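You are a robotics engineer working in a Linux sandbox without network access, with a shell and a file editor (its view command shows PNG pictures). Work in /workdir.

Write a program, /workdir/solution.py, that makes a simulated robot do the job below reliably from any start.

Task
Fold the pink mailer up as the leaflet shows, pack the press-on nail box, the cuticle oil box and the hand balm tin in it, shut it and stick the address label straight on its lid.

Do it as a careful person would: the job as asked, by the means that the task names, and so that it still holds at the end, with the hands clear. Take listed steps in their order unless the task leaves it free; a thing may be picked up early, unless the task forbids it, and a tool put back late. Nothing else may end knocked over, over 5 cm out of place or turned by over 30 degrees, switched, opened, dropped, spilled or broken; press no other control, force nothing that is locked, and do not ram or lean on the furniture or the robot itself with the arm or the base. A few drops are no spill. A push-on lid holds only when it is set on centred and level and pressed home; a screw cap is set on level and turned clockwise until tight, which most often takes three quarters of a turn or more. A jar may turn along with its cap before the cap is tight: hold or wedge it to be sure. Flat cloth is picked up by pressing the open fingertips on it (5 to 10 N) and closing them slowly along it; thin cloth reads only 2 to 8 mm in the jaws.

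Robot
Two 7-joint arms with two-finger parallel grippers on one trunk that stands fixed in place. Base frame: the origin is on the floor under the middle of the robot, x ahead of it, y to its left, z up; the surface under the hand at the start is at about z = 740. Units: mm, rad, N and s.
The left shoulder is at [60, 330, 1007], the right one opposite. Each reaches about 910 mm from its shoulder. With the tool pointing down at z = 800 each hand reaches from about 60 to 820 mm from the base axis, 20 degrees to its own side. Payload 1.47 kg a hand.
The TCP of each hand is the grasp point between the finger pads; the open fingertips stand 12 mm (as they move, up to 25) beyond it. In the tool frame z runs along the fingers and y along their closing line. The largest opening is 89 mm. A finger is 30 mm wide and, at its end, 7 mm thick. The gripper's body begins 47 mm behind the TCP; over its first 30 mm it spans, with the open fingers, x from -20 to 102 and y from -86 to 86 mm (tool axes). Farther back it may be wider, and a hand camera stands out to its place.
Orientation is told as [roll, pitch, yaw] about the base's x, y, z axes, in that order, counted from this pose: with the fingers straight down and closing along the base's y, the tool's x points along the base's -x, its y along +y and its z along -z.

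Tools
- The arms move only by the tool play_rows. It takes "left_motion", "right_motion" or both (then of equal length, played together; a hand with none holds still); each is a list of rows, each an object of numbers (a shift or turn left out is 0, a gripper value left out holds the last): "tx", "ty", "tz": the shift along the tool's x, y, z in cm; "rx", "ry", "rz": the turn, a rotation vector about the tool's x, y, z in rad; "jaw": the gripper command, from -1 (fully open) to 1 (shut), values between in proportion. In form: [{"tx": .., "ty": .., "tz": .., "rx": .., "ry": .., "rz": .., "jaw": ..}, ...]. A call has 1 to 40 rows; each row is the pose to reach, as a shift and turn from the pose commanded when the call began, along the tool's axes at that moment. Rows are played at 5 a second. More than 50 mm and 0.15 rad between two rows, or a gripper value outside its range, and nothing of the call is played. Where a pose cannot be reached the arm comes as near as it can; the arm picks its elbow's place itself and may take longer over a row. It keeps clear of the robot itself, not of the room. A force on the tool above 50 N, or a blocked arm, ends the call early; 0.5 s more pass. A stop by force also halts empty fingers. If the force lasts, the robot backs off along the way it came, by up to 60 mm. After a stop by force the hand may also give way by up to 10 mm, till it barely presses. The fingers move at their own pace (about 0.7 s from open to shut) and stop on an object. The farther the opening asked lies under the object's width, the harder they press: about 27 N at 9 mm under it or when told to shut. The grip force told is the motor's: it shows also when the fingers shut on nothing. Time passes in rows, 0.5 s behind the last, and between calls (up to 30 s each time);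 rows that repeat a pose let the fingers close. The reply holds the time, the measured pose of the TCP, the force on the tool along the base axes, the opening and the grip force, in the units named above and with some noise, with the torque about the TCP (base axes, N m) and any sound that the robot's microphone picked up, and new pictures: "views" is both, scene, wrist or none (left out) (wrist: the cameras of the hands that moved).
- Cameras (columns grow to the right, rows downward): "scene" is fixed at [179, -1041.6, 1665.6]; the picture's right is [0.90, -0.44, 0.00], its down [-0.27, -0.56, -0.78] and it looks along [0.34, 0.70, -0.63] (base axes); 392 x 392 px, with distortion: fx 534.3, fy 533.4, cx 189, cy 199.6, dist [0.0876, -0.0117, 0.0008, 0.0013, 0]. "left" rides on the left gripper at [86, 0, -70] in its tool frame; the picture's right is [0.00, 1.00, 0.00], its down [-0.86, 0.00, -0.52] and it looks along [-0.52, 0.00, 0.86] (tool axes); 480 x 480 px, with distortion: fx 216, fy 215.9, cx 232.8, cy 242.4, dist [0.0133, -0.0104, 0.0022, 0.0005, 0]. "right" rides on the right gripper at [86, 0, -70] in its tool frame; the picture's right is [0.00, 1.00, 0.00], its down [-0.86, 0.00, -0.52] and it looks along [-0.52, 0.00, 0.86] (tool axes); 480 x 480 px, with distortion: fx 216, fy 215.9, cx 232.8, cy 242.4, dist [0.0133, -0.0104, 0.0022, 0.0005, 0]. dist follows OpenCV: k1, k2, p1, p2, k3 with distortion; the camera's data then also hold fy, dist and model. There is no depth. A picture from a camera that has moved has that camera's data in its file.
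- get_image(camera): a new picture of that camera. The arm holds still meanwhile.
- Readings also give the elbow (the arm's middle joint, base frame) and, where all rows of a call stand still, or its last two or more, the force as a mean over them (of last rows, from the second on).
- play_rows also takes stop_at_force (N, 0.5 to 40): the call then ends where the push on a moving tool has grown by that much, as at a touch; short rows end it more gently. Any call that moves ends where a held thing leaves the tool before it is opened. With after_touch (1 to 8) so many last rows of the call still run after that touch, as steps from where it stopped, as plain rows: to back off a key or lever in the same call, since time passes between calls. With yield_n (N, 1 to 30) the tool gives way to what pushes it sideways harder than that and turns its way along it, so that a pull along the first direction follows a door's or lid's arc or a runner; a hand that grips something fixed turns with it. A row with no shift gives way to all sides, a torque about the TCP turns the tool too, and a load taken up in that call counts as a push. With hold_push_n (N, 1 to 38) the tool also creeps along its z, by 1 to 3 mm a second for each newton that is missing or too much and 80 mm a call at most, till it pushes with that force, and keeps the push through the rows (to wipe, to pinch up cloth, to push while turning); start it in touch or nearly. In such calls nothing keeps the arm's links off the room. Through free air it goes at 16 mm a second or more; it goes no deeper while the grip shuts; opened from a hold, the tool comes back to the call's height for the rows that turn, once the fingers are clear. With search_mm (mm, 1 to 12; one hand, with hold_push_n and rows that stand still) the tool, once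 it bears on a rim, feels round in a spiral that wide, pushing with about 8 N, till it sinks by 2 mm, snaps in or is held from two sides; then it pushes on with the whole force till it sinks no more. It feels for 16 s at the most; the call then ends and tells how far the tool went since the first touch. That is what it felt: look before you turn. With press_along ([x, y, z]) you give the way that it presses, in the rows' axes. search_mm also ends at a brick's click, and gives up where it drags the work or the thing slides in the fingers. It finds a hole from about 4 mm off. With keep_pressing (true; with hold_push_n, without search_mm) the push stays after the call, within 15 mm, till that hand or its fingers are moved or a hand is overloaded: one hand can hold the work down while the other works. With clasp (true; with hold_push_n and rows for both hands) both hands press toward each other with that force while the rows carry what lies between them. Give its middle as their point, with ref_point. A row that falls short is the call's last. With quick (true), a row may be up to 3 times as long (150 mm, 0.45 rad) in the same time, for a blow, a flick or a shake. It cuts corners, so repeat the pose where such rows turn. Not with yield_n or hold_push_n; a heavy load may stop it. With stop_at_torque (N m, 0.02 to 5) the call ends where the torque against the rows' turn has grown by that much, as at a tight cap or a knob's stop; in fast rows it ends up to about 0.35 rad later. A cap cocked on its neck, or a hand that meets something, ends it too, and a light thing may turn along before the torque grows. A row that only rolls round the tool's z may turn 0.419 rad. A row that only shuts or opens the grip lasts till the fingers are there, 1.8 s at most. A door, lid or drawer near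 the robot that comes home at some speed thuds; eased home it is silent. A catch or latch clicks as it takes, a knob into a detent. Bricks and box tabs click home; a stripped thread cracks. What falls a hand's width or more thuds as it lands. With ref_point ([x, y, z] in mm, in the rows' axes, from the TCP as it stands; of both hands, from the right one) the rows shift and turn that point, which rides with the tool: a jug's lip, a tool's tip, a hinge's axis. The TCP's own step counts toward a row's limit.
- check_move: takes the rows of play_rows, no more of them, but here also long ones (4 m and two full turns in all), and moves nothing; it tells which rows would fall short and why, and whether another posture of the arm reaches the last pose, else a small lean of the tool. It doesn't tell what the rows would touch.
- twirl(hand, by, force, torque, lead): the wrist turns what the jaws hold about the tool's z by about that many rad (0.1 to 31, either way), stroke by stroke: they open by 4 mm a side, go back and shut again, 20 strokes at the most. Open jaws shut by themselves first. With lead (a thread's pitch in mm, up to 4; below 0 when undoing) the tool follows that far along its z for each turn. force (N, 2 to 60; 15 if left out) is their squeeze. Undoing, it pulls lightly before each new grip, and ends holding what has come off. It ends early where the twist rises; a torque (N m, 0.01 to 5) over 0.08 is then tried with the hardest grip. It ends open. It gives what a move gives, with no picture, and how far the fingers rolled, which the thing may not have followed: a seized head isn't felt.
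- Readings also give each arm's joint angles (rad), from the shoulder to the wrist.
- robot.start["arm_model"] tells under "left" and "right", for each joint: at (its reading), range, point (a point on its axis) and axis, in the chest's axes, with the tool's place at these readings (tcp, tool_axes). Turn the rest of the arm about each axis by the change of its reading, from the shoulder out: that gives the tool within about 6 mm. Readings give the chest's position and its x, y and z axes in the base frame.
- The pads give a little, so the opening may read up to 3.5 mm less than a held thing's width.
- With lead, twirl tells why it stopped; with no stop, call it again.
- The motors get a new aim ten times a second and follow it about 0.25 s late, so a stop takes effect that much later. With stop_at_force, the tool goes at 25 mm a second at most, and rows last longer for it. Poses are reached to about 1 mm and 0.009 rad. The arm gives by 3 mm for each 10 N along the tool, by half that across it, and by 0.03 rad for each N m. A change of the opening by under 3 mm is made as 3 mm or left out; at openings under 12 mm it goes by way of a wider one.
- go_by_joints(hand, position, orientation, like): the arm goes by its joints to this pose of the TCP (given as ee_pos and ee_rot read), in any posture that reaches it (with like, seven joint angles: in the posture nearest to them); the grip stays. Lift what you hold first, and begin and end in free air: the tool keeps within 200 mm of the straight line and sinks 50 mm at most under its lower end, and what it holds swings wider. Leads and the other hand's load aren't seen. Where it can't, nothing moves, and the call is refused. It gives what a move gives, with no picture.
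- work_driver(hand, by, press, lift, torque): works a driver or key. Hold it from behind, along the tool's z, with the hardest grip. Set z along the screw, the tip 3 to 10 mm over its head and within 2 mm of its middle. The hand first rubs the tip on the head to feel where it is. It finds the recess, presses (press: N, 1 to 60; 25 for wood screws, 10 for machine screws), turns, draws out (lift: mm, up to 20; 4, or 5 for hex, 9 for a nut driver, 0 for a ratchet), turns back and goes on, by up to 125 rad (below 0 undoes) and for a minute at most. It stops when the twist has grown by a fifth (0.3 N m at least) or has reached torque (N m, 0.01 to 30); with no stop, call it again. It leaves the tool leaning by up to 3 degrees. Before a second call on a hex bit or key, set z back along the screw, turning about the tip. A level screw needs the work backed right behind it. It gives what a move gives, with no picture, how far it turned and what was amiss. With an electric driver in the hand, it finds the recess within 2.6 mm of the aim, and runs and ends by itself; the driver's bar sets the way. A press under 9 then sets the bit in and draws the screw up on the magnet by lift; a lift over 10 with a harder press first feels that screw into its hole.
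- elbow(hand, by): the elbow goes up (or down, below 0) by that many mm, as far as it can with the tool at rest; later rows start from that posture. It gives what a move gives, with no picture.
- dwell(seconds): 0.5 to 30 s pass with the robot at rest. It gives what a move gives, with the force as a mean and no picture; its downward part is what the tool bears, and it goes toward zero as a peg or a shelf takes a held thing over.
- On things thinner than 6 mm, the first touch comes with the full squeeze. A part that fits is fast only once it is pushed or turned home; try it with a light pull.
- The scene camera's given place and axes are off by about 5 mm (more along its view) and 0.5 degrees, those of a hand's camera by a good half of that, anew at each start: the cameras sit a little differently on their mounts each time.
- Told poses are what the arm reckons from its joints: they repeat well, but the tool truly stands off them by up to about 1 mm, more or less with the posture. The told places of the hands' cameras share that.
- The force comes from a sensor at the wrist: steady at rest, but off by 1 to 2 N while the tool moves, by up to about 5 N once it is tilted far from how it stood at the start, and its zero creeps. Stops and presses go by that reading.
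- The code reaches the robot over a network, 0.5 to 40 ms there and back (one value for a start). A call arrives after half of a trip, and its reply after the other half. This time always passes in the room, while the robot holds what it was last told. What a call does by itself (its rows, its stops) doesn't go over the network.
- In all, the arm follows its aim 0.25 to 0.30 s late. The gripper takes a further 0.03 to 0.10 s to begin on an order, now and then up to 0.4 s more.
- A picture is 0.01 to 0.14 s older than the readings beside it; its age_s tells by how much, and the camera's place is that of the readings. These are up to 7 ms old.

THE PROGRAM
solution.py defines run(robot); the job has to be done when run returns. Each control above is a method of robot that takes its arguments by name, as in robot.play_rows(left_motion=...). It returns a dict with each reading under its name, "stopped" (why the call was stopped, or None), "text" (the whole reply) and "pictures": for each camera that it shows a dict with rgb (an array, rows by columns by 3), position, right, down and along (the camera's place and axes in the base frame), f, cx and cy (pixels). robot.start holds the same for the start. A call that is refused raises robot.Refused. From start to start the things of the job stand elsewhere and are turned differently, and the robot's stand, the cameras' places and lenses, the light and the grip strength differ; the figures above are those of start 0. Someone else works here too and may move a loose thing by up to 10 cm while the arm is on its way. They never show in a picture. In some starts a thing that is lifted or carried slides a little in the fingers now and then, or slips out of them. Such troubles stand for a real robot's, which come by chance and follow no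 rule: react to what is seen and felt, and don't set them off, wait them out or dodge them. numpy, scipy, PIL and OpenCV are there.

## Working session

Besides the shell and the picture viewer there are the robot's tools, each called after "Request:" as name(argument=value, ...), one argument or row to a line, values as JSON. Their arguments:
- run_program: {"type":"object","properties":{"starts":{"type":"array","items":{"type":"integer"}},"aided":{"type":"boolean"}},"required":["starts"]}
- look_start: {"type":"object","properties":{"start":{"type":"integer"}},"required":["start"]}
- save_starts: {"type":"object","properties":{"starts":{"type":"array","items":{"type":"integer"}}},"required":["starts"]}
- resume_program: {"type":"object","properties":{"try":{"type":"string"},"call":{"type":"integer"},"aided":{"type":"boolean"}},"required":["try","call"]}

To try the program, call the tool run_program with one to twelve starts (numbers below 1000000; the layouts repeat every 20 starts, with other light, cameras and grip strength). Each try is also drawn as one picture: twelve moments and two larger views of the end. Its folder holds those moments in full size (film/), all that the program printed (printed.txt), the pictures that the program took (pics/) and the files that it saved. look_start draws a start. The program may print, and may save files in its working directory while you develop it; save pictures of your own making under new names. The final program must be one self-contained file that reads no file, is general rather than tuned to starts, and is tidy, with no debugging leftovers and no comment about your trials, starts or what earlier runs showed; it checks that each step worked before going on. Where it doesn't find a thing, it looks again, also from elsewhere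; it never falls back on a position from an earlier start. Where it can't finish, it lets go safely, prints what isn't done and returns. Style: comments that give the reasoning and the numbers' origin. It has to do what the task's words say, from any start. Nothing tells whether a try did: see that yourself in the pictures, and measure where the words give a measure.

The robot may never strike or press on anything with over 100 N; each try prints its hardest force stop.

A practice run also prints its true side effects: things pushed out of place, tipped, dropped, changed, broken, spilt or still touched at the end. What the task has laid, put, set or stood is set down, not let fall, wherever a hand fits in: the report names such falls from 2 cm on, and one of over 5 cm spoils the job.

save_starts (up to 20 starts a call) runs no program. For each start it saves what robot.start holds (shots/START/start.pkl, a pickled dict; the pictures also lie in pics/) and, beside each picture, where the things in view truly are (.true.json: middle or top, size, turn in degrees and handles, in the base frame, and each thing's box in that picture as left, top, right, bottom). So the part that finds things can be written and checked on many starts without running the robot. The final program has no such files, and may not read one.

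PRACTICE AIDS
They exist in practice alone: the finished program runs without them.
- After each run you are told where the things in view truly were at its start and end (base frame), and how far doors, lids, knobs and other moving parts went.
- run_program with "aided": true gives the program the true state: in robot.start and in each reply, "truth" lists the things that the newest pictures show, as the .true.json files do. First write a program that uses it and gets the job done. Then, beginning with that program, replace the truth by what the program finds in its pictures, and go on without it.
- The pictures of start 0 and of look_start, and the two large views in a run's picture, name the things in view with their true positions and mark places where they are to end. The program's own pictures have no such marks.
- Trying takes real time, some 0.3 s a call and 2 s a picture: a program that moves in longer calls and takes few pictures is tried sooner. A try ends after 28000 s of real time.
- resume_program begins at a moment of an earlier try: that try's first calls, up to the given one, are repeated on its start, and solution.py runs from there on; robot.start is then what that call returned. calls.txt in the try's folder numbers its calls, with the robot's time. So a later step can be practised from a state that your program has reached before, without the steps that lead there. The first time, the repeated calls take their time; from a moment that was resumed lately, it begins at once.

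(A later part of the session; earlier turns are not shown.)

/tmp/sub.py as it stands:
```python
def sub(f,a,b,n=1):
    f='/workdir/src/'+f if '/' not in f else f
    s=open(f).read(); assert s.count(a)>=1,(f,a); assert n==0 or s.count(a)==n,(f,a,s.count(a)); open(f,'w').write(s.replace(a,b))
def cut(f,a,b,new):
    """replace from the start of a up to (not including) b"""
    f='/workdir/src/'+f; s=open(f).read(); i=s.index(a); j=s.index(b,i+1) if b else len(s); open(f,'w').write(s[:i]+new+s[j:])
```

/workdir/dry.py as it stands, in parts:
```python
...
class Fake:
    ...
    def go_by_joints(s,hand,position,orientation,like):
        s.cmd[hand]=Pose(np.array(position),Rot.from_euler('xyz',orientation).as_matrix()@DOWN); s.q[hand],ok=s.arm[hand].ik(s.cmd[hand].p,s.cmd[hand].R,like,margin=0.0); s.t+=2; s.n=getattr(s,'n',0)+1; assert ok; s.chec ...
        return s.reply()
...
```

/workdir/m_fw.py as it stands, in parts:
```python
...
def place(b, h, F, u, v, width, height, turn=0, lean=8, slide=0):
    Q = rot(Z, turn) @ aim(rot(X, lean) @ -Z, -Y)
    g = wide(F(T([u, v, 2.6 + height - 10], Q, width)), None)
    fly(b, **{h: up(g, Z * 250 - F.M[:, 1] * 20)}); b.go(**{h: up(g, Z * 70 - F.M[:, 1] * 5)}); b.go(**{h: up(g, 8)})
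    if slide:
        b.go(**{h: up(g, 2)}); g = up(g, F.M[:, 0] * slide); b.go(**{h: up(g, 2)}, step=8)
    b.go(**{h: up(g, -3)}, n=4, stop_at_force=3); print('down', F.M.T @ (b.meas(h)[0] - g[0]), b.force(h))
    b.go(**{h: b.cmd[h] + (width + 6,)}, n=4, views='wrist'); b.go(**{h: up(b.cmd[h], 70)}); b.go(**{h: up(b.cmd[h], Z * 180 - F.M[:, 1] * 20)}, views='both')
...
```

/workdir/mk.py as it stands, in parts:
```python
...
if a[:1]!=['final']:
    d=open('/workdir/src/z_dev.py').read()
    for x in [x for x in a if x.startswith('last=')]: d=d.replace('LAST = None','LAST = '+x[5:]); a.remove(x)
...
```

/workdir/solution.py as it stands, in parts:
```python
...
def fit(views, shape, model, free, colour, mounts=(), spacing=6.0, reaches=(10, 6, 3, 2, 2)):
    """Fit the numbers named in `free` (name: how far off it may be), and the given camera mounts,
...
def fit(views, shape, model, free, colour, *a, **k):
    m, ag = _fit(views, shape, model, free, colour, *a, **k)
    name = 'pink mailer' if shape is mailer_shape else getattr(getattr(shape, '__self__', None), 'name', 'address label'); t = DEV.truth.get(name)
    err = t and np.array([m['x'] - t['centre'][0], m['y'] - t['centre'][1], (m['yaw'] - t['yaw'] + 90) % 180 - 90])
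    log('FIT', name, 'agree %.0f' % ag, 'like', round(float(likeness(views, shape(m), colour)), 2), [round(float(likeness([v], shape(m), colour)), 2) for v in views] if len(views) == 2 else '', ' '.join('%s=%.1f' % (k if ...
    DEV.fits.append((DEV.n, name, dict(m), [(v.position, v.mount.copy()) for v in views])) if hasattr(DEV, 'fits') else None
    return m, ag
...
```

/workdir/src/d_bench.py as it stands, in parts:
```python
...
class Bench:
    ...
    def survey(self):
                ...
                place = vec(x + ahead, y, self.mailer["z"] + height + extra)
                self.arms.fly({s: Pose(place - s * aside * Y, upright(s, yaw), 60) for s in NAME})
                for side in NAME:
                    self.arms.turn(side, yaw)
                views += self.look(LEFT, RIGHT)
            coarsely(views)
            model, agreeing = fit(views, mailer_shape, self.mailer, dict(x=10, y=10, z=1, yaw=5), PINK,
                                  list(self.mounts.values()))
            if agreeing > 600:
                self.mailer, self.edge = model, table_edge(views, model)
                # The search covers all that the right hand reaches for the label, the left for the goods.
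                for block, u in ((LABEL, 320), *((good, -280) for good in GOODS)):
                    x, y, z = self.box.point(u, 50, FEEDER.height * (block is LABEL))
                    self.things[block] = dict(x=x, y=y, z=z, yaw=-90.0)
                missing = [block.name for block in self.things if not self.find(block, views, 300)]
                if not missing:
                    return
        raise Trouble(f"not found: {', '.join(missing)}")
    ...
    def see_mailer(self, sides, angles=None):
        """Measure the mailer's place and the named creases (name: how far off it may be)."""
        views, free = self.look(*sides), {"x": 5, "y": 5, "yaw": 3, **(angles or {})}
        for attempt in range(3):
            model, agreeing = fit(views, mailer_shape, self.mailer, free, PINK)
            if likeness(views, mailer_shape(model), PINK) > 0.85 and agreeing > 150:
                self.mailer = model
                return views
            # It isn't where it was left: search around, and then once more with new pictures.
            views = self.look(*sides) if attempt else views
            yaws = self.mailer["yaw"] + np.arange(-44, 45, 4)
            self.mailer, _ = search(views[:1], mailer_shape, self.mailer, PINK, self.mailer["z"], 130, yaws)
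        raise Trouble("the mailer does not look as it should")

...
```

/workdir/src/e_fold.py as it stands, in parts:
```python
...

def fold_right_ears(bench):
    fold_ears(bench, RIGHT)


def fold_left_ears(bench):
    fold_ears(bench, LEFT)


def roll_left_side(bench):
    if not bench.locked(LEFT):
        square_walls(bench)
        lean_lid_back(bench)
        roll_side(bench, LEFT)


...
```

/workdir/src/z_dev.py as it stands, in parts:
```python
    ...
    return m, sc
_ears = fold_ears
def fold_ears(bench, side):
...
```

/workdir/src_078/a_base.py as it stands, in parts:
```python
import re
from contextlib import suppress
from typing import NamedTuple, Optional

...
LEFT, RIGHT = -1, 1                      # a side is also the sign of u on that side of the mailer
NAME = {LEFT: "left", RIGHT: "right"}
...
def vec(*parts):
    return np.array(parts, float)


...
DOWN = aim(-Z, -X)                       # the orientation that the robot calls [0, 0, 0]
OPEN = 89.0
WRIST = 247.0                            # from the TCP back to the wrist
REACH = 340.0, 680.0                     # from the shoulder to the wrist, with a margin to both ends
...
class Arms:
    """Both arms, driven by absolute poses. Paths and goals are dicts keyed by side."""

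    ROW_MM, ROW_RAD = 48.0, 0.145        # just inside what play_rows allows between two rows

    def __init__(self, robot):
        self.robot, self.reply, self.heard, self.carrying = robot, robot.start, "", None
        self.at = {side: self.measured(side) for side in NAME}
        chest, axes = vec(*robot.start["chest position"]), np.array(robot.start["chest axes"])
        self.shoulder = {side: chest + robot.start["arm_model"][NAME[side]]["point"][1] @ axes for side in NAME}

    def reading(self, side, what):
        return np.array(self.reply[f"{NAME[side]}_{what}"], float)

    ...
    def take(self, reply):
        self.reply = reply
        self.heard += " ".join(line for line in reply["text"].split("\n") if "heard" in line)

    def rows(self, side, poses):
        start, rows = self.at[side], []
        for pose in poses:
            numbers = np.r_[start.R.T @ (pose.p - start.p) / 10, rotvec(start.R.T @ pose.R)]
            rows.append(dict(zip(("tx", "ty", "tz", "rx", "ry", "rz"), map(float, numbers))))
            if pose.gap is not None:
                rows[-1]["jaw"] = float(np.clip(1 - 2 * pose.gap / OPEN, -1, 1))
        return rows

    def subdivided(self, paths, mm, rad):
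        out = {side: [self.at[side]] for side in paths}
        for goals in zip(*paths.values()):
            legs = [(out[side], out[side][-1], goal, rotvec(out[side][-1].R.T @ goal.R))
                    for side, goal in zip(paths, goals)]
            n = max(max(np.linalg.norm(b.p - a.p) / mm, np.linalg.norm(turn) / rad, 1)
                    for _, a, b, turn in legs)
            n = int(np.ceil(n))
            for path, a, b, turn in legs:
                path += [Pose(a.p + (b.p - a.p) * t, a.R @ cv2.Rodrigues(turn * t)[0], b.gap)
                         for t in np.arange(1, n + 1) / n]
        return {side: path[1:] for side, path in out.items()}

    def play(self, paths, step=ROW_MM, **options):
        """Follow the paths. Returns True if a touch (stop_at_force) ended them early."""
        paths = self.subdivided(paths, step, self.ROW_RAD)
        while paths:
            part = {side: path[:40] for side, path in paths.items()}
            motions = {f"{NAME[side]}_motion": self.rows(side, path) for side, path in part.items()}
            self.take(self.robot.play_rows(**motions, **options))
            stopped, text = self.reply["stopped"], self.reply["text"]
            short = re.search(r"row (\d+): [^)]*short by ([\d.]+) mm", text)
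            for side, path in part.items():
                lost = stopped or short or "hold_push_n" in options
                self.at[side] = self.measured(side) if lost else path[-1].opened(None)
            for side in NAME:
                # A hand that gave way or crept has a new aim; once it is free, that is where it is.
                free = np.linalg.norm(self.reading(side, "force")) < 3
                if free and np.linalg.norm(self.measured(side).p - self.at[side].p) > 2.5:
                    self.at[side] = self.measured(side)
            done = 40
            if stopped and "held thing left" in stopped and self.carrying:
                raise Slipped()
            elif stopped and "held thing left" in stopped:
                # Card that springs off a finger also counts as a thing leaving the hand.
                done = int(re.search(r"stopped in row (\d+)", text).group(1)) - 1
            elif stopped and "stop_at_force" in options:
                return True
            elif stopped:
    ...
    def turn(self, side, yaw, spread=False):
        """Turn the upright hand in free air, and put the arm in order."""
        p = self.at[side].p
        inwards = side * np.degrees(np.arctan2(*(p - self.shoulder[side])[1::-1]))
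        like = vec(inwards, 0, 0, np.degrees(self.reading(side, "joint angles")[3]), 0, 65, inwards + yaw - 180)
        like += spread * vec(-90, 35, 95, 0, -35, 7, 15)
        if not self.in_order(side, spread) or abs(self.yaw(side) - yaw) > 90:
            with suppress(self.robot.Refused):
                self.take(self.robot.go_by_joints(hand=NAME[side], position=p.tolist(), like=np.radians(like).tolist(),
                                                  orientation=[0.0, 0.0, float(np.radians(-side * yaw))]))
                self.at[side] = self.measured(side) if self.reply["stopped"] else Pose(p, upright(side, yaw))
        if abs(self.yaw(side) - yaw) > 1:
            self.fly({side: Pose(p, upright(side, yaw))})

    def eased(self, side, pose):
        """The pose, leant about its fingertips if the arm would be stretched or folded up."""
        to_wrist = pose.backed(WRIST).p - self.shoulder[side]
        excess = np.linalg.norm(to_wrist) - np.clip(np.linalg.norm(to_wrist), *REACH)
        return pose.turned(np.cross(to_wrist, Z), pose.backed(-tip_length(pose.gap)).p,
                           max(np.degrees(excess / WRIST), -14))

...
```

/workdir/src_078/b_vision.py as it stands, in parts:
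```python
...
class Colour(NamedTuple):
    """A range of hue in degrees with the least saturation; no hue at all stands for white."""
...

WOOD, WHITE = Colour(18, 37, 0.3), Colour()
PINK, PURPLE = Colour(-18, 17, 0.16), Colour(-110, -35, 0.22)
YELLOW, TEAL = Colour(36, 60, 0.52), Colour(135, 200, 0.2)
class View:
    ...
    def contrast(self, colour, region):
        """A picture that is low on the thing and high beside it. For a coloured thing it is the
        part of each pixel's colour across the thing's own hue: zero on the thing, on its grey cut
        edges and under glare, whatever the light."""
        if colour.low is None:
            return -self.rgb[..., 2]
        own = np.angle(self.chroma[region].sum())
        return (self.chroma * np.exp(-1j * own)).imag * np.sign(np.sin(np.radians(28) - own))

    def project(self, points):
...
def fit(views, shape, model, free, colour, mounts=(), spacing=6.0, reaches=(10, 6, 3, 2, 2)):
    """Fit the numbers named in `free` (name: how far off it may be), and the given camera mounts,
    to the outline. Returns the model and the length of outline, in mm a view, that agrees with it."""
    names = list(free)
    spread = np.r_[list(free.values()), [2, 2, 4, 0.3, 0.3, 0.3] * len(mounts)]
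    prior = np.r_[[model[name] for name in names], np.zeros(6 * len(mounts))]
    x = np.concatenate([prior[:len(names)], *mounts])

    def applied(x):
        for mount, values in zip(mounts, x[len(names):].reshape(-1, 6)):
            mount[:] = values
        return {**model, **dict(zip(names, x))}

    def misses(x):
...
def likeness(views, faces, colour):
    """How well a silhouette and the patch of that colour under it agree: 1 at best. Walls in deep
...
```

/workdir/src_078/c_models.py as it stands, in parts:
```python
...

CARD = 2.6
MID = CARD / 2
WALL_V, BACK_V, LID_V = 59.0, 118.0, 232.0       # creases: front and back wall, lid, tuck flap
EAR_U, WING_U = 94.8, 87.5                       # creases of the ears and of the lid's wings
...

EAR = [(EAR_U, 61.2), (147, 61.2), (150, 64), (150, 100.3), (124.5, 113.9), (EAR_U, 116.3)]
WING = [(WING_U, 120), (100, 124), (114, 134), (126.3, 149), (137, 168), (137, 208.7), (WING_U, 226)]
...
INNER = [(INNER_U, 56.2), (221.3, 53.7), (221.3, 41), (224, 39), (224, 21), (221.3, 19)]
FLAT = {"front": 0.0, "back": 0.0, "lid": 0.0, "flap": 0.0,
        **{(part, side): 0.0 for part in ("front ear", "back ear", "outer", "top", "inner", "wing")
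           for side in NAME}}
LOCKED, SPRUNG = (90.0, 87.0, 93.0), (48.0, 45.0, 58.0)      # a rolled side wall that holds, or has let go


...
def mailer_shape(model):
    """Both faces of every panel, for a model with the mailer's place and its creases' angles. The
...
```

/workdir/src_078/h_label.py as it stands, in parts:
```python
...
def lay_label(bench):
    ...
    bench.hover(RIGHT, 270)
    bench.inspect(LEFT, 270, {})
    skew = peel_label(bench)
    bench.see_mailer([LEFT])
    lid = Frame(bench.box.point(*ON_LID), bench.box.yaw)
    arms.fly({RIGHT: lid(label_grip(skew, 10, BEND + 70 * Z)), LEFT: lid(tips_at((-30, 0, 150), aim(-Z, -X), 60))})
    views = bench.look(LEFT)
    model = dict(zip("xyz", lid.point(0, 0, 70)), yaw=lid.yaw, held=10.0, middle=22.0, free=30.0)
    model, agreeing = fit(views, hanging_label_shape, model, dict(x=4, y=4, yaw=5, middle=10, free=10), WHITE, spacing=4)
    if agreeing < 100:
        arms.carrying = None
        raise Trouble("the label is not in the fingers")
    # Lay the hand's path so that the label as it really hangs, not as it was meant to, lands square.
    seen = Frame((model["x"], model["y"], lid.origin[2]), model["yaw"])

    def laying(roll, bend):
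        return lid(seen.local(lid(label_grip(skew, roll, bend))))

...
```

```bash
cd /workdir && cat > /tmp/e3.py <<'EOF'
exec(open('/tmp/sub.py').read())
sub('a_base.py','''import re
from contextlib import suppress
''','''"""Fold the mailer, pack the three goods, shut it and stick the address label on its lid.

The order is the leaflet's: front and back wall up, ears in, side walls rolled over them until they
lock, goods in, wings and tuck flap in, lid down, label on. The hand cameras measure the mailer's
place and the angles of its creases before each fold, and every step is checked by sight, by touch,
by the jaws' opening or by the click of the tabs. Lengths are in mm, angles in degrees, forces in N.
"""
import re
from contextlib import suppress
from functools import partial
''')
sub('a_base.py','OPEN = 89.0\n','OPEN = 89.0                              # the largest opening of the jaws\n')
sub('a_base.py','''    ROW_MM, ROW_RAD = 48.0, 0.145        # just inside what play_rows allows between two rows
''','''    ROW_MM, ROW_RAD = 48.0, 0.145        # just inside what play_rows allows between two rows
    ROWS = 40                            # and the most rows that one call takes
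''')
sub('a_base.py','path[:40] for','path[:self.ROWS] for')
sub('a_base.py','done = 40','done = self.ROWS')
sub('a_base.py','''    def rows(self, side, poses):
''','''    def rows(self, side, poses):
        """Absolute poses as rows of play_rows: shifts in cm and turns from the pose last commanded."""
''')
sub('a_base.py','''    def subdivided(self, paths, mm, rad):
''','''    def subdivided(self, paths, mm, rad):
        """The paths cut into rows no longer than that, both hands keeping in step."""
''')
sub('a_base.py','''        like = vec(inwards, 0, 0, np.degrees(self.reading(side, "joint angles")[3]), 0, 65, inwards + yaw - 180)
''','''        # The joints of an arm that reaches straight for the hand, and how they differ with the elbow out.
        elbow = np.degrees(self.reading(side, "joint angles")[3])
        like = vec(inwards, 0, 0, elbow, 0, 65, inwards + yaw - 180)
''')
sub('a_base.py','''                self.take(self.robot.go_by_joints(hand=NAME[side], position=p.tolist(), like=np.radians(like).tolist(),
                                                  orientation=[0.0, 0.0, float(np.radians(-side * yaw))]))
''','''                self.take(self.robot.go_by_joints(hand=NAME[side], position=p.tolist(),
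                                                  orientation=[0.0, 0.0, float(np.radians(-side * yaw))],
                                                  like=np.radians(like).tolist()))
''')
sub('a_base.py','''        """The pose, leant about its fingertips if the arm would be stretched or folded up."""''',
'''        """The pose, leant about its fingertips if the arm would be stretched or folded up. Away from
        the shoulder it leans 14 degrees at most, which the wrist can still follow."""''')
sub('b_vision.py','''WOOD, WHITE = Colour(18, 37, 0.3), Colour()
''','''# The ranges are as wide as the neighbouring colours allow, for the sake of the cameras' colour casts.
WOOD, WHITE = Colour(18, 37, 0.3), Colour()
''')
sub('b_vision.py','''        own = np.angle(self.chroma[region].sum())
        return (self.chroma * np.exp(-1j * own)).imag * np.sign(np.sin(np.radians(28) - own))
''','''        own, wood = np.angle(self.chroma[region].sum()), np.radians((WOOD.low + WOOD.high) / 2)
        return (self.chroma * np.exp(-1j * own)).imag * np.sign(np.sin(wood - own))
''')
sub('b_vision.py','''    spread = np.r_[list(free.values()), [2, 2, 4, 0.3, 0.3, 0.3] * len(mounts)]
''','''    # A hand camera sits a few mm, most along its view, and 0.3 degrees off its told place.
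    spread = np.r_[list(free.values()), [2, 2, 4, 0.3, 0.3, 0.3] * len(mounts)]
''')
sub('c_models.py','CARD = 2.6\n','CARD = 2.6                                       # thickness\n')
sub('c_models.py','EAR = [(EAR_U','# Outlines (u, v) of the shaped panels on the right half of the blank; INNER has the locking tab.\nEAR = [(EAR_U')
sub('c_models.py','LOCKED, SPRUNG = (90.0, 87.0, 93.0), (48.0, 45.0, 58.0)      # a rolled side wall that holds, or has let go\n',
 '# The three creases of a rolled side wall that holds, and of one that has let go.\nLOCKED, SPRUNG = (90.0, 87.0, 93.0), (48.0, 45.0, 58.0)\n')
sub('d_bench.py','''            if agreeing > 600:
''','''            if agreeing > 600:                           # a third of the blank's outline
''')
sub('d_bench.py','''            if likeness(views, mailer_shape(model), PINK) > 0.85 and agreeing > 150:
''','''            # A model that is some 10 mm off already drops under this likeness.
            if likeness(views, mailer_shape(model), PINK) > 0.85 and agreeing > 150:
''')
cut('e_fold.py','def fold_right_ears','def roll_left_side','')
sub('y_main.py','fold_left_ears','partial(fold_ears, side=LEFT)')
sub('y_main.py','fold_right_ears','partial(fold_ears, side=RIGHT)')
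cut('z_dev.py','_ears = fold_ears','_room = ','')
EOF
python3 /tmp/e3.py && python3 mk.py final && awk 'length>118{print FILENAME": "FNR": "length}' src/[a-y]_*.py; python3 - <<'EOF'
exec(open('/workdir/solution.py').read())
m={**FLAT,'x':0,'y':0,'z':0,'yaw':0}
img=np.zeros((1200,1200),np.uint8)
for f in mailer_shape(m): cv2.fillPoly(img,[np.round(f[:,:2]*2+600).astype(np.int32)],1)
c=cv2.findContours(img,cv2.RETR_EXTERNAL,cv2.CHAIN_APPROX_NONE)[0][0]; print(cv2.arcLength(c,True)/2)
EOF
```

```text
src/h_label.py: 86: 121
1790.8965303897858
```

```bash
cd /workdir && cat > /tmp/e4.py <<'EOF'
exec(open('/tmp/sub.py').read())
sub('d_bench.py','# A model that is some 10 mm off already drops under this likeness.','# The silhouette must match the pink patch, and about a wall\'s length of outline agree.')
sub('h_label.py','''    model, agreeing = fit(views, hanging_label_shape, model, dict(x=4, y=4, yaw=5, middle=10, free=10), WHITE, spacing=4)
''','''    free = dict(x=4, y=4, yaw=5, middle=10, free=10)
    model, agreeing = fit(views, hanging_label_shape, model, free, WHITE, spacing=4)
''')
EOF
python3 /tmp/e4.py && python3 mk.py final && cp -r src src_080 && md5sum solution.py
```

```text
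f9507dad0d760640ade9d0b729cb3790  solution.py
```

Request:
run_program(
  starts=[137,121,123,124,125,127,128,130,136,138,139,140],
)

```text
start 137: the program ran to its end; ended at 561 s after 295 calls; force stops 0; side effects: none; picture: runs/080_start137/film.png
truly, at the start (base frame, mm): pink mailer middle [560.0, 21.0, 741.0], turned -110.0 degrees; press-on nail box middle [499.0, 339.0, 748.0], turned 12.0 degrees; pink mailer inside top [563.0, 20.0, 743.0], turned -110.0 degrees; cuticle oil box middle [620.0, 318.0, 750.0], turned -110.0 degrees; hand balm tin middle [706.0, 291.0, 749.0], turned -79.0 degrees; address label middle [602.0, -306.0, 815.0], turned -78.0 degrees; pink mailer left front ear middle [519.0, 164.0, 741.0], turned to -0.0 degrees (shut 90.0, open 0.0); pink mailer right front ear middle [437.0, -63.0, 741.0], turned to -0.0 degrees (shut 90.0, open 0.0); pink mailer left inner wall middle [625.0, 203.0, 741.0], turned to 0.0 degrees (shut 90.0, open 0.0); pink mailer left wall top middle [614.0, 172.0, 741.0], turned to 0.0 degrees (shut 90.0, open 0.0); pink mailer right wall top middle [505.0, -130.0, 741.0], turned to 0.0 degrees (shut 90.0, open 0.0); pink mailer right outer wall middle [516.0, -100.0, 741.0], turned to -0.0 degrees (shut 90.0, open 0.0); pink mailer right inner wall middle [494.0, -161.0, 741.0], turned to 0.0 degrees (shut 90.0, open 0.0); pink mailer left outer wall middle [603.0, 141.0, 741.0], turned to -0.0 degrees (shut 90.0, open 0.0); pink mailer front wall middle [477.0, 51.0, 741.0], turned to 0.0 degrees (shut 90.0, open 0.0); pink mailer right back ear middle [601.0, -123.0, 741.0], turned to 0.0 degrees (shut 90.0, open 0.0)
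truly, at the end (base frame, mm): pink mailer middle [453.0, -63.0, 741.0], turned -90.0 degrees; address label middle [455.0, -85.0, 800.0], turned -90.0 degrees; pink mailer right wall top middle [454.0, -159.0, 801.0], turned to 88.9 degrees (shut 90.0, open 0.0); pink mailer left wall top middle [453.0, 32.0, 801.0], turned to 87.3 degrees (shut 90.0, open 0.0); pink mailer right outer wall middle [454.0, -162.0, 771.0], turned to 89.5 degrees (shut 90.0, open 0.0); pink mailer left outer wall middle [453.0, 35.0, 771.0], turned to 89.5 degrees (shut 90.0, open 0.0); pink mailer right inner wall middle [454.0, -155.0, 772.0], turned to 90.4 degrees (shut 90.0, open 0.0); pink mailer left lid wing middle [453.0, 23.0, 776.0], turned to 91.4 degrees (shut 90.0, open 0.0); pink mailer left inner wall middle [453.0, 28.0, 772.0], turned to 91.9 degrees (shut 90.0, open 0.0); pink mailer right lid wing middle [454.0, -145.0, 777.0], turned to 103.2 degrees (shut 90.0, open 0.0); label feeder middle [651.0, -295.0, 777.0], turned -78.0 degrees; pink mailer lid middle [454.0, -63.0, 798.0], turned to 91.2 degrees (shut 90.0, open 0.0); pink mailer front wall middle [394.0, -64.0, 771.0], turned to 89.3 degrees (shut 90.0, open 0.0); pink mailer tuck flap middle [397.0, -64.0, 770.0], turned to 88.3 degrees (shut 90.0, open 0.0); pink mailer back wall middle [512.0, -63.0, 771.0], turned to 91.1 degrees (shut 90.0, open 0.0)
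truly, parts that move: pink mailer left front ear turns from 90 (shut) to 0 (open) degrees: -0 at the start, -0 to 90.1 on the way, 89.5 at the end; pink mailer right front ear turns from 90 (shut) to 0 (open) degrees: -0 at the start, -0 to 91 on the way, 89.5 at the end; pink mailer left inner wall turns from 90 (shut) to 0 (open) degrees: 0 at the start, 0 to 100.3 on the way, 91.9 at the end; pink mailer left wall top turns from 90 (shut) to 0 (open) degrees: 0 at the start, 0 to 98.7 on the way, 87.3 at the end; pink mailer right wall top turns from 90 (shut) to 0 (open) degrees: 0 at the start, 0 to 99.5 on the way, 88.9 at the end; pink mailer right outer wall turns from 90 (shut) to 0 (open) degrees: -0 at the start, -0 to 90.4 on the way, 89.5 at the end; pink mailer right inner wall turns from 90 (shut) to 0 (open) degrees: 0 at the start, 0 to 100.4 on the way, 90.4 at the end; pink mailer left outer wall turns from 90 (shut) to 0 (open) degrees: -0 at the start, -2.2 to 90.4 on the way, 89.5 at the end

start 121: the program ran to its end; ended at 213 s after 159 calls; force stops 0; side effects: none; picture: runs/080_start121/film.png
truly, at the start (base frame, mm): pink mailer middle [591.0, -167.0, 741.0], turned -109.0 degrees; press-on nail box middle [573.0, 176.0, 748.0], turned 54.0 degrees; pink mailer inside top [595.0, -168.0, 743.0], turned -109.0 degrees; cuticle oil box middle [668.0, 158.0, 750.0], turned -67.0 degrees; hand balm tin middle [765.0, 102.0, 749.0], turned -95.0 degrees; address label middle [614.0, -435.0, 815.0], turned -96.0 degrees; pink mailer right front ear middle [469.0, -252.0, 741.0], turned to -0.0 degrees (shut 90.0, open 0.0); pink mailer front wall middle [508.0, -137.0, 741.0], turned to 0.0 degrees (shut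 90.0, open 0.0); pink mailer right outer wall middle [549.0, -287.0, 741.0], turned to -0.0 degrees (shut 90.0, open 0.0); pink mailer right wall top middle [538.0, -318.0, 741.0], turned to 0.0 degrees (shut 90.0, open 0.0); pink mailer right inner wall middle [527.0, -349.0, 741.0], turned to 0.0 degrees (shut 90.0, open 0.0); pink mailer left front ear middle [549.0, -23.0, 741.0], turned to -0.0 degrees (shut 90.0, open 0.0); pink mailer right back ear middle [634.0, -310.0, 741.0], turned to 0.0 degrees (shut 90.0, open 0.0); pink mailer back wall middle [675.0, -196.0, 741.0], turned to -0.0 degrees (shut 90.0, open 0.0); pink mailer left outer wall middle [634.0, -46.0, 741.0], turned to -0.0 degrees (shut 90.0, open 0.0); pink mailer left wall top middle [645.0, -15.0, 741.0], turned to 0.0 degrees (shut 90.0, open 0.0)
truly, at the end (base frame, mm): pink mailer middle [591.0, -167.0, 741.0], turned -109.0 degrees; press-on nail box middle [573.0, 176.0, 748.0], turned 54.0 degrees; pink mailer inside top [595.0, -168.0, 743.0], turned -109.0 degrees; cuticle oil box middle [668.0, 158.0, 750.0], turned -67.0 degrees; hand balm tin middle [765.0, 102.0, 749.0], turned -95.0 degrees; address label middle [614.0, -435.0, 815.0], turned -96.0 degrees; pink mailer right inner wall middle [527.0, -349.0, 741.0], turned to 0.0 degrees (shut 90.0, open 0.0); pink mailer left inner wall middle [656.0, 16.0, 741.0], turned to 0.0 degrees (shut 90.0, open 0.0); pink mailer right wall top middle [538.0, -318.0, 741.0], turned to 0.0 degrees (shut 90.0, open 0.0); pink mailer left wall top middle [645.0, -15.0, 741.0], turned to 0.0 degrees (shut 90.0, open 0.0); label feeder middle [664.0, -440.0, 777.0], turned -96.0 degrees; pink mailer left outer wall middle [634.0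, -46.0, 741.0], turned to -0.0 degrees (shut 90.0, open 0.0); pink mailer right outer wall middle [549.0, -287.0, 741.0], turned to -0.0 degrees (shut 90.0, open 0.0); pink mailer left front ear middle [549.0, -23.0, 741.0], turned to -0.0 degrees (shut 90.0, open 0.0); pink mailer right front ear middle [469.0, -252.0, 741.0], turned to -0.0 degrees (shut 90.0, open 0.0); pink mailer right back ear middle [634.0, -310.0, 741.0], turned to 0.0 degrees (shut 90.0, open 0.0)
truly, parts that move: pink mailer right front ear turns from 90 (shut) to 0 (open) degrees: -0 at the start, -0 to -0 on the way, -0 at the end; pink mailer front wall turns from 90 (shut) to 0 (open) degrees: 0 at the start, 0 to 0 on the way, 0 at the end; pink mailer right outer wall turns from 90 (shut) to 0 (open) degrees: -0 at the start, -0 to -0 on the way, -0 at the end; pink mailer right wall top turns from 90 (shut) to 0 (open) degrees: 0 at the start, 0 to 0 on the way, 0 at the end; pink mailer right inner wall turns from 90 (shut) to 0 (open) degrees: 0 at the start, 0 to 0 on the way, 0 at the end; pink mailer left front ear turns from 90 (shut) to 0 (open) degrees: -0 at the start, -0 to -0 on the way, -0 at the end; pink mailer right back ear turns from 90 (shut) to 0 (open) degrees: 0 at the start, 0 to 0 on the way, 0 at the end; pink mailer back wall turns from 90 (shut) to 0 (open) degrees: -0 at the start, -0 to -0 on the way, -0 at the end
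Could not find the things: not found: cuticle oil box.
Could not find the things: not found: cuticle oil box.
Could not find the things: not found: cuticle oil box.
Not done: find the things, raise the front wall, raise the back wall, fold the left ears in, fold the right ears in, roll the left side wall, roll the right side wall, set the tray in place, pack the goods, fold the lid's flaps, shut the lid, lay the label on, press the label down.

start 123: the program ran to its end; ended at 552 s after 308 calls; force stops 0; side effects: none; picture: runs/080_start123/film.png
truly, at the start (base frame, mm): pink mailer middle [553.0, 10.0, 741.0], turned -81.0 degrees; press-on nail box middle [516.0, 360.0, 748.0], turned -118.0 degrees; pink mailer inside top [557.0, 11.0, 743.0], turned -81.0 degrees; cuticle oil box middle [615.0, 373.0, 750.0], turned -75.0 degrees; hand balm tin middle [713.0, 283.0, 749.0], turned -83.0 degrees; address label middle [553.0, -314.0, 815.0], turned -61.0 degrees; pink mailer right front ear middle [486.0, -123.0, 741.0], turned to -0.0 degrees (shut 90.0, open 0.0); pink mailer front wall middle [466.0, -3.0, 741.0], turned to 0.0 degrees (shut 90.0, open 0.0); pink mailer right outer wall middle [573.0, -116.0, 741.0], turned to -0.0 degrees (shut 90.0, open 0.0); pink mailer right wall top middle [578.0, -148.0, 741.0], turned to 0.0 degrees (shut 90.0, open 0.0); pink mailer right inner wall middle [583.0, -180.0, 741.0], turned to 0.0 degrees (shut 90.0, open 0.0); label feeder middle [598.0, -290.0, 777.0], turned -61.0 degrees; pink mailer right back ear middle [658.0, -96.0, 741.0], turned to 0.0 degrees (shut 90.0, open 0.0); pink mailer left inner wall middle [523.0, 201.0, 741.0], turned to 0.0 degrees (shut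 90.0, open 0.0); pink mailer left front ear middle [448.0, 116.0, 741.0], turned to -0.0 degrees (shut 90.0, open 0.0); pink mailer back wall middle [640.0, 24.0, 741.0], turned to -0.0 degrees (shut 90.0, open 0.0)
truly, at the end (base frame, mm): pink mailer middle [453.0, -38.0, 741.0], turned -91.0 degrees; address label middle [454.0, -58.0, 800.0], turned -90.0 degrees; pink mailer right wall top middle [452.0, -133.0, 801.0], turned to 88.0 degrees (shut 90.0, open 0.0); pink mailer left wall top middle [455.0, 57.0, 801.0], turned to 88.5 degrees (shut 90.0, open 0.0); label feeder middle [598.0, -290.0, 777.0], turned -61.0 degrees; pink mailer right outer wall middle [452.0, -137.0, 771.0], turned to 89.5 degrees (shut 90.0, open 0.0); pink mailer left outer wall middle [455.0, 60.0, 771.0], turned to 89.5 degrees (shut 90.0, open 0.0); pink mailer right inner wall middle [452.0, -129.0, 772.0], turned to 91.3 degrees (shut 90.0, open 0.0); pink mailer left lid wing middle [455.0, 49.0, 776.0], turned to 91.1 degrees (shut 90.0, open 0.0); pink mailer left inner wall middle [454.0, 53.0, 772.0], turned to 90.8 degrees (shut 90.0, open 0.0); pink mailer right lid wing middle [453.0, -120.0, 777.0], turned to 103.2 degrees (shut 90.0, open 0.0); pink mailer lid middle [454.0, -38.0, 798.0], turned to 91.4 degrees (shut 90.0, open 0.0); pink mailer front wall middle [394.0, -37.0, 771.0], turned to 89.4 degrees (shut 90.0, open 0.0); pink mailer tuck flap middle [397.0, -37.0, 770.0], turned to 88.1 degrees (shut 90.0, open 0.0); pink mailer back wall middle [512.0, -39.0, 771.0], turned to 90.9 degrees (shut 90.0, open 0.0)
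truly, parts that move: pink mailer right front ear turns from 90 (shut) to 0 (open) degrees: -0 at the start, -0 to 91.5 on the way, 89.5 at the end; pink mailer front wall turns from 90 (shut) to 0 (open) degrees: 0 at the start, -23.3 to 91.9 on the way, 89.4 at the end; pink mailer right outer wall turns from 90 (shut) to 0 (open) degrees: -0 at the start, -0 to 90.5 on the way, 89.5 at the end; pink mailer right wall top turns from 90 (shut) to 0 (open) degrees: 0 at the start, 0 to 99.4 on the way, 88 at the end; pink mailer right inner wall turns from 90 (shut) to 0 (open) degrees: 0 at the start, 0 to 100.4 on the way, 91.3 at the end; pink mailer right back ear turns from 90 (shut) to 0 (open) degrees: 0 at the start, -0.2 to 91.3 on the way, 89.5 at the end; pink mailer left inner wall turns from 90 (shut) to 0 (open) degrees: 0 at the start, 0 to 100.3 on the way, 90.8 at the end; pink mailer left front ear turns from 90 (shut) to 0 (open) degrees: -0 at the start, -0 to 90.1 on the way, 89.5 at the end

start 124: the program ran to its end; ended at 555 s after 299 calls; force stops 0; side effects: none; picture: runs/080_start124/film.png
truly, at the start (base frame, mm): pink mailer middle [552.0, -115.0, 741.0], turned -78.0 degrees; press-on nail box middle [544.0, 143.0, 748.0], turned 173.0 degrees; pink mailer inside top [555.0, -114.0, 743.0], turned -78.0 degrees; cuticle oil box middle [630.0, 234.0, 750.0], turned -120.0 degrees; hand balm tin middle [706.0, 119.0, 749.0], turned -99.0 degrees; address label middle [558.0, -429.0, 815.0], turned -95.0 degrees; pink mailer right front ear middle [491.0, -251.0, 741.0], turned to -0.0 degrees (shut 90.0, open 0.0); pink mailer front wall middle [465.0, -133.0, 741.0], turned to 0.0 degrees (shut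 90.0, open 0.0); pink mailer right outer wall middle [578.0, -240.0, 741.0], turned to -0.0 degrees (shut 90.0, open 0.0); pink mailer right wall top middle [585.0, -272.0, 741.0], turned to 0.0 degrees (shut 90.0, open 0.0); pink mailer right inner wall middle [591.0, -304.0, 741.0], turned to 0.0 degrees (shut 90.0, open 0.0); pink mailer left front ear middle [441.0, -14.0, 741.0], turned to -0.0 degrees (shut 90.0, open 0.0); pink mailer left inner wall middle [512.0, 74.0, 741.0], turned to 0.0 degrees (shut 90.0, open 0.0); pink mailer right back ear middle [662.0, -215.0, 741.0], turned to 0.0 degrees (shut 90.0, open 0.0); pink mailer left wall top middle [518.0, 43.0, 741.0], turned to 0.0 degrees (shut 90.0, open 0.0); pink mailer back wall middle [638.0, -96.0, 741.0], turned to -0.0 degrees (shut 90.0, open 0.0)
truly, at the end (base frame, mm): pink mailer middle [452.0, -170.0, 741.0], turned -90.0 degrees; address label middle [454.0, -191.0, 800.0], turned -91.0 degrees; pink mailer right wall top middle [452.0, -265.0, 801.0], turned to 88.3 degrees (shut 90.0, open 0.0); pink mailer left wall top middle [453.0, -74.0, 801.0], turned to 82.6 degrees (shut 90.0, open 0.0); label feeder middle [609.0, -434.0, 777.0], turned -95.0 degrees; pink mailer right outer wall middle [452.0, -268.0, 771.0], turned to 89.5 degrees (shut 90.0, open 0.0); pink mailer left outer wall middle [453.0, -71.0, 771.0], turned to 89.6 degrees (shut 90.0, open 0.0); pink mailer right inner wall middle [452.0, -261.0, 772.0], turned to 91.0 degrees (shut 90.0, open 0.0); pink mailer left inner wall middle [453.0, -78.0, 772.0], turned to 96.7 degrees (shut 90.0, open 0.0); pink mailer right lid wing middle [453.0, -252.0, 777.0], turned to 103.2 degrees (shut 90.0, open 0.0);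 pink mailer left lid wing middle [453.0, -83.0, 776.0], turned to 91.7 degrees (shut 90.0, open 0.0); pink mailer lid middle [453.0, -170.0, 798.0], turned to 91.5 degrees (shut 90.0, open 0.0); pink mailer front wall middle [393.0, -170.0, 771.0], turned to 89.4 degrees (shut 90.0, open 0.0); pink mailer tuck flap middle [396.0, -170.0, 770.0], turned to 88.1 degrees (shut 90.0, open 0.0); pink mailer back wall middle [511.0, -170.0, 771.0], turned to 90.8 degrees (shut 90.0, open 0.0)
truly, parts that move: pink mailer right front ear turns from 90 (shut) to 0 (open) degrees: -0 at the start, -0 to 91.5 on the way, 89.5 at the end; pink mailer front wall turns from 90 (shut) to 0 (open) degrees: 0 at the start, -22.5 to 92.3 on the way, 89.4 at the end; pink mailer right outer wall turns from 90 (shut) to 0 (open) degrees: -0 at the start, -0 to 90.4 on the way, 89.5 at the end; pink mailer right wall top turns from 90 (shut) to 0 (open) degrees: 0 at the start, 0 to 98.9 on the way, 88.3 at the end; pink mailer right inner wall turns from 90 (shut) to 0 (open) degrees: 0 at the start, 0 to 100.3 on the way, 91 at the end; pink mailer left front ear turns from 90 (shut) to 0 (open) degrees: -0 at the start, -0 to 90.2 on the way, 89.5 at the end; pink mailer left inner wall turns from 90 (shut) to 0 (open) degrees: 0 at the start, 0 to 100.5 on the way, 96.7 at the end; pink mailer right back ear turns from 90 (shut) to 0 (open) degrees: 0 at the start, 0 to 91.2 on the way, 89.5 at the end

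start 125: the program ran to its end; ended at 564 s after 293 calls; force stops 0; side effects: none; picture: runs/080_start125/film.png
truly, at the start (base frame, mm): pink mailer middle [541.0, 91.0, 741.0], turned -83.0 degrees; press-on nail box middle [512.0, 423.0, 748.0], turned 52.0 degrees; pink mailer inside top [545.0, 91.0, 743.0], turned -83.0 degrees; cuticle oil box middle [616.0, 423.0, 750.0], turned 5.0 degrees; hand balm tin middle [719.0, 356.0, 749.0], turned -84.0 degrees; address label middle [590.0, -250.0, 815.0], turned -82.0 degrees; pink mailer right outer wall middle [555.0, -36.0, 741.0], turned to -0.0 degrees (shut 90.0, open 0.0); pink mailer right front ear middle [468.0, -39.0, 741.0], turned to -0.0 degrees (shut 90.0, open 0.0); pink mailer right wall top middle [559.0, -69.0, 741.0], turned to 0.0 degrees (shut 90.0, open 0.0); pink mailer right inner wall middle [563.0, -101.0, 741.0], turned to 0.0 degrees (shut 90.0, open 0.0); pink mailer right back ear middle [641.0, -20.0, 741.0], turned to 0.0 degrees (shut 90.0, open 0.0); pink mailer front wall middle [453.0, 81.0, 741.0], turned to 0.0 degrees (shut 90.0, open 0.0); pink mailer left inner wall middle [519.0, 283.0, 741.0], turned to 0.0 degrees (shut 90.0, open 0.0); pink mailer left wall top middle [522.0, 251.0, 741.0], turned to 0.0 degrees (shut 90.0, open 0.0); pink mailer left front ear middle [440.0, 201.0, 741.0], turned to -0.0 degrees (shut 90.0, open 0.0); pink mailer back wall middle [629.0, 101.0, 741.0], turned to -0.0 degrees (shut 90.0, open 0.0)
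truly, at the end (base frame, mm): pink mailer middle [444.0, -63.0, 741.0], turned -90.0 degrees; address label middle [446.0, -84.0, 800.0], turned -90.0 degrees; pink mailer right wall top middle [444.0, -158.0, 801.0], turned to 88.8 degrees (shut 90.0, open 0.0); pink mailer left wall top middle [444.0, 33.0, 801.0], turned to 85.1 degrees (shut 90.0, open 0.0); pink mailer right outer wall middle [444.0, -161.0, 771.0], turned to 89.5 degrees (shut 90.0, open 0.0); pink mailer left outer wall middle [444.0, 36.0, 771.0], turned to 89.5 degrees (shut 90.0, open 0.0); pink mailer right inner wall middle [444.0, -154.0, 772.0], turned to 90.5 degrees (shut 90.0, open 0.0); pink mailer right lid wing middle [444.0, -145.0, 777.0], turned to 103.2 degrees (shut 90.0, open 0.0); pink mailer left inner wall middle [444.0, 29.0, 772.0], turned to 94.1 degrees (shut 90.0, open 0.0); pink mailer left lid wing middle [445.0, 24.0, 777.0], turned to 91.5 degrees (shut 90.0, open 0.0); label feeder middle [641.0, -242.0, 777.0], turned -82.0 degrees; pink mailer lid middle [445.0, -63.0, 798.0], turned to 91.3 degrees (shut 90.0, open 0.0); pink mailer front wall middle [385.0, -62.0, 771.0], turned to 89.4 degrees (shut 90.0, open 0.0); pink mailer tuck flap middle [388.0, -62.0, 770.0], turned to 88.3 degrees (shut 90.0, open 0.0); pink mailer back wall middle [503.0, -63.0, 771.0], turned to 90.8 degrees (shut 90.0, open 0.0)
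truly, parts that move: pink mailer right outer wall turns from 90 (shut) to 0 (open) degrees: -0 at the start, -0 to 90.4 on the way, 89.5 at the end; pink mailer right front ear turns from 90 (shut) to 0 (open) degrees: -0 at the start, -0 to 91.5 on the way, 89.5 at the end; pink mailer right wall top turns from 90 (shut) to 0 (open) degrees: 0 at the start, 0 to 99.2 on the way, 88.8 at the end; pink mailer right inner wall turns from 90 (shut) to 0 (open) degrees: 0 at the start, 0 to 100.3 on the way, 90.5 at the end; pink mailer right back ear turns from 90 (shut) to 0 (open) degrees: 0 at the start, -0.2 to 91.2 on the way, 89.5 at the end; pink mailer front wall turns from 90 (shut) to 0 (open) degrees: 0 at the start, -19.3 to 92.6 on the way, 89.4 at the end; pink mailer left inner wall turns from 90 (shut) to 0 (open) degrees: 0 at the start, 0 to 100.7 on the way, 94.1 at the end; pink mailer left wall top turns from 90 (shut) to 0 (open) degrees: 0 at the start, 0 to 98.3 on the way, 85.1 at the end

start 127: the program ran to its end; ended at 640 s after 348 calls; force stops 0; side effects: none; picture: runs/080_start127/film.png
truly, at the start (base frame, mm): pink mailer middle [506.0, 24.0, 741.0], turned -70.0 degrees; press-on nail box middle [443.0, 340.0, 748.0], turned -18.0 degrees; pink mailer inside top [510.0, 26.0, 743.0], turned -70.0 degrees; cuticle oil box middle [549.0, 312.0, 750.0], turned 112.0 degrees; hand balm tin middle [639.0, 301.0, 749.0], turned -82.0 degrees; address label middle [531.0, -294.0, 815.0], turned -85.0 degrees; pink mailer left inner wall middle [439.0, 205.0, 741.0], turned to 0.0 degrees (shut 90.0, open 0.0); pink mailer left wall top middle [450.0, 175.0, 741.0], turned to 0.0 degrees (shut 90.0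, open 0.0); pink mailer right front ear middle [466.0, -120.0, 741.0], turned to -0.0 degrees (shut 90.0, open 0.0); pink mailer left outer wall middle [462.0, 144.0, 741.0], turned to -0.0 degrees (shut 90.0, open 0.0); pink mailer front wall middle [423.0, -7.0, 741.0], turned to 0.0 degrees (shut 90.0, open 0.0); pink mailer left back ear middle [546.0, 168.0, 741.0], turned to 0.0 degrees (shut 90.0, open 0.0); pink mailer left front ear middle [382.0, 107.0, 741.0], turned to -0.0 degrees (shut 90.0, open 0.0); pink mailer right outer wall middle [551.0, -96.0, 741.0], turned to -0.0 degrees (shut 90.0, open 0.0); pink mailer right wall top middle [562.0, -127.0, 741.0], turned to 0.0 degrees (shut 90.0, open 0.0); pink mailer left lid wing middle [634.0, 187.0, 741.0], turned to 0.0 degrees (shut 90.0, open 0.0)
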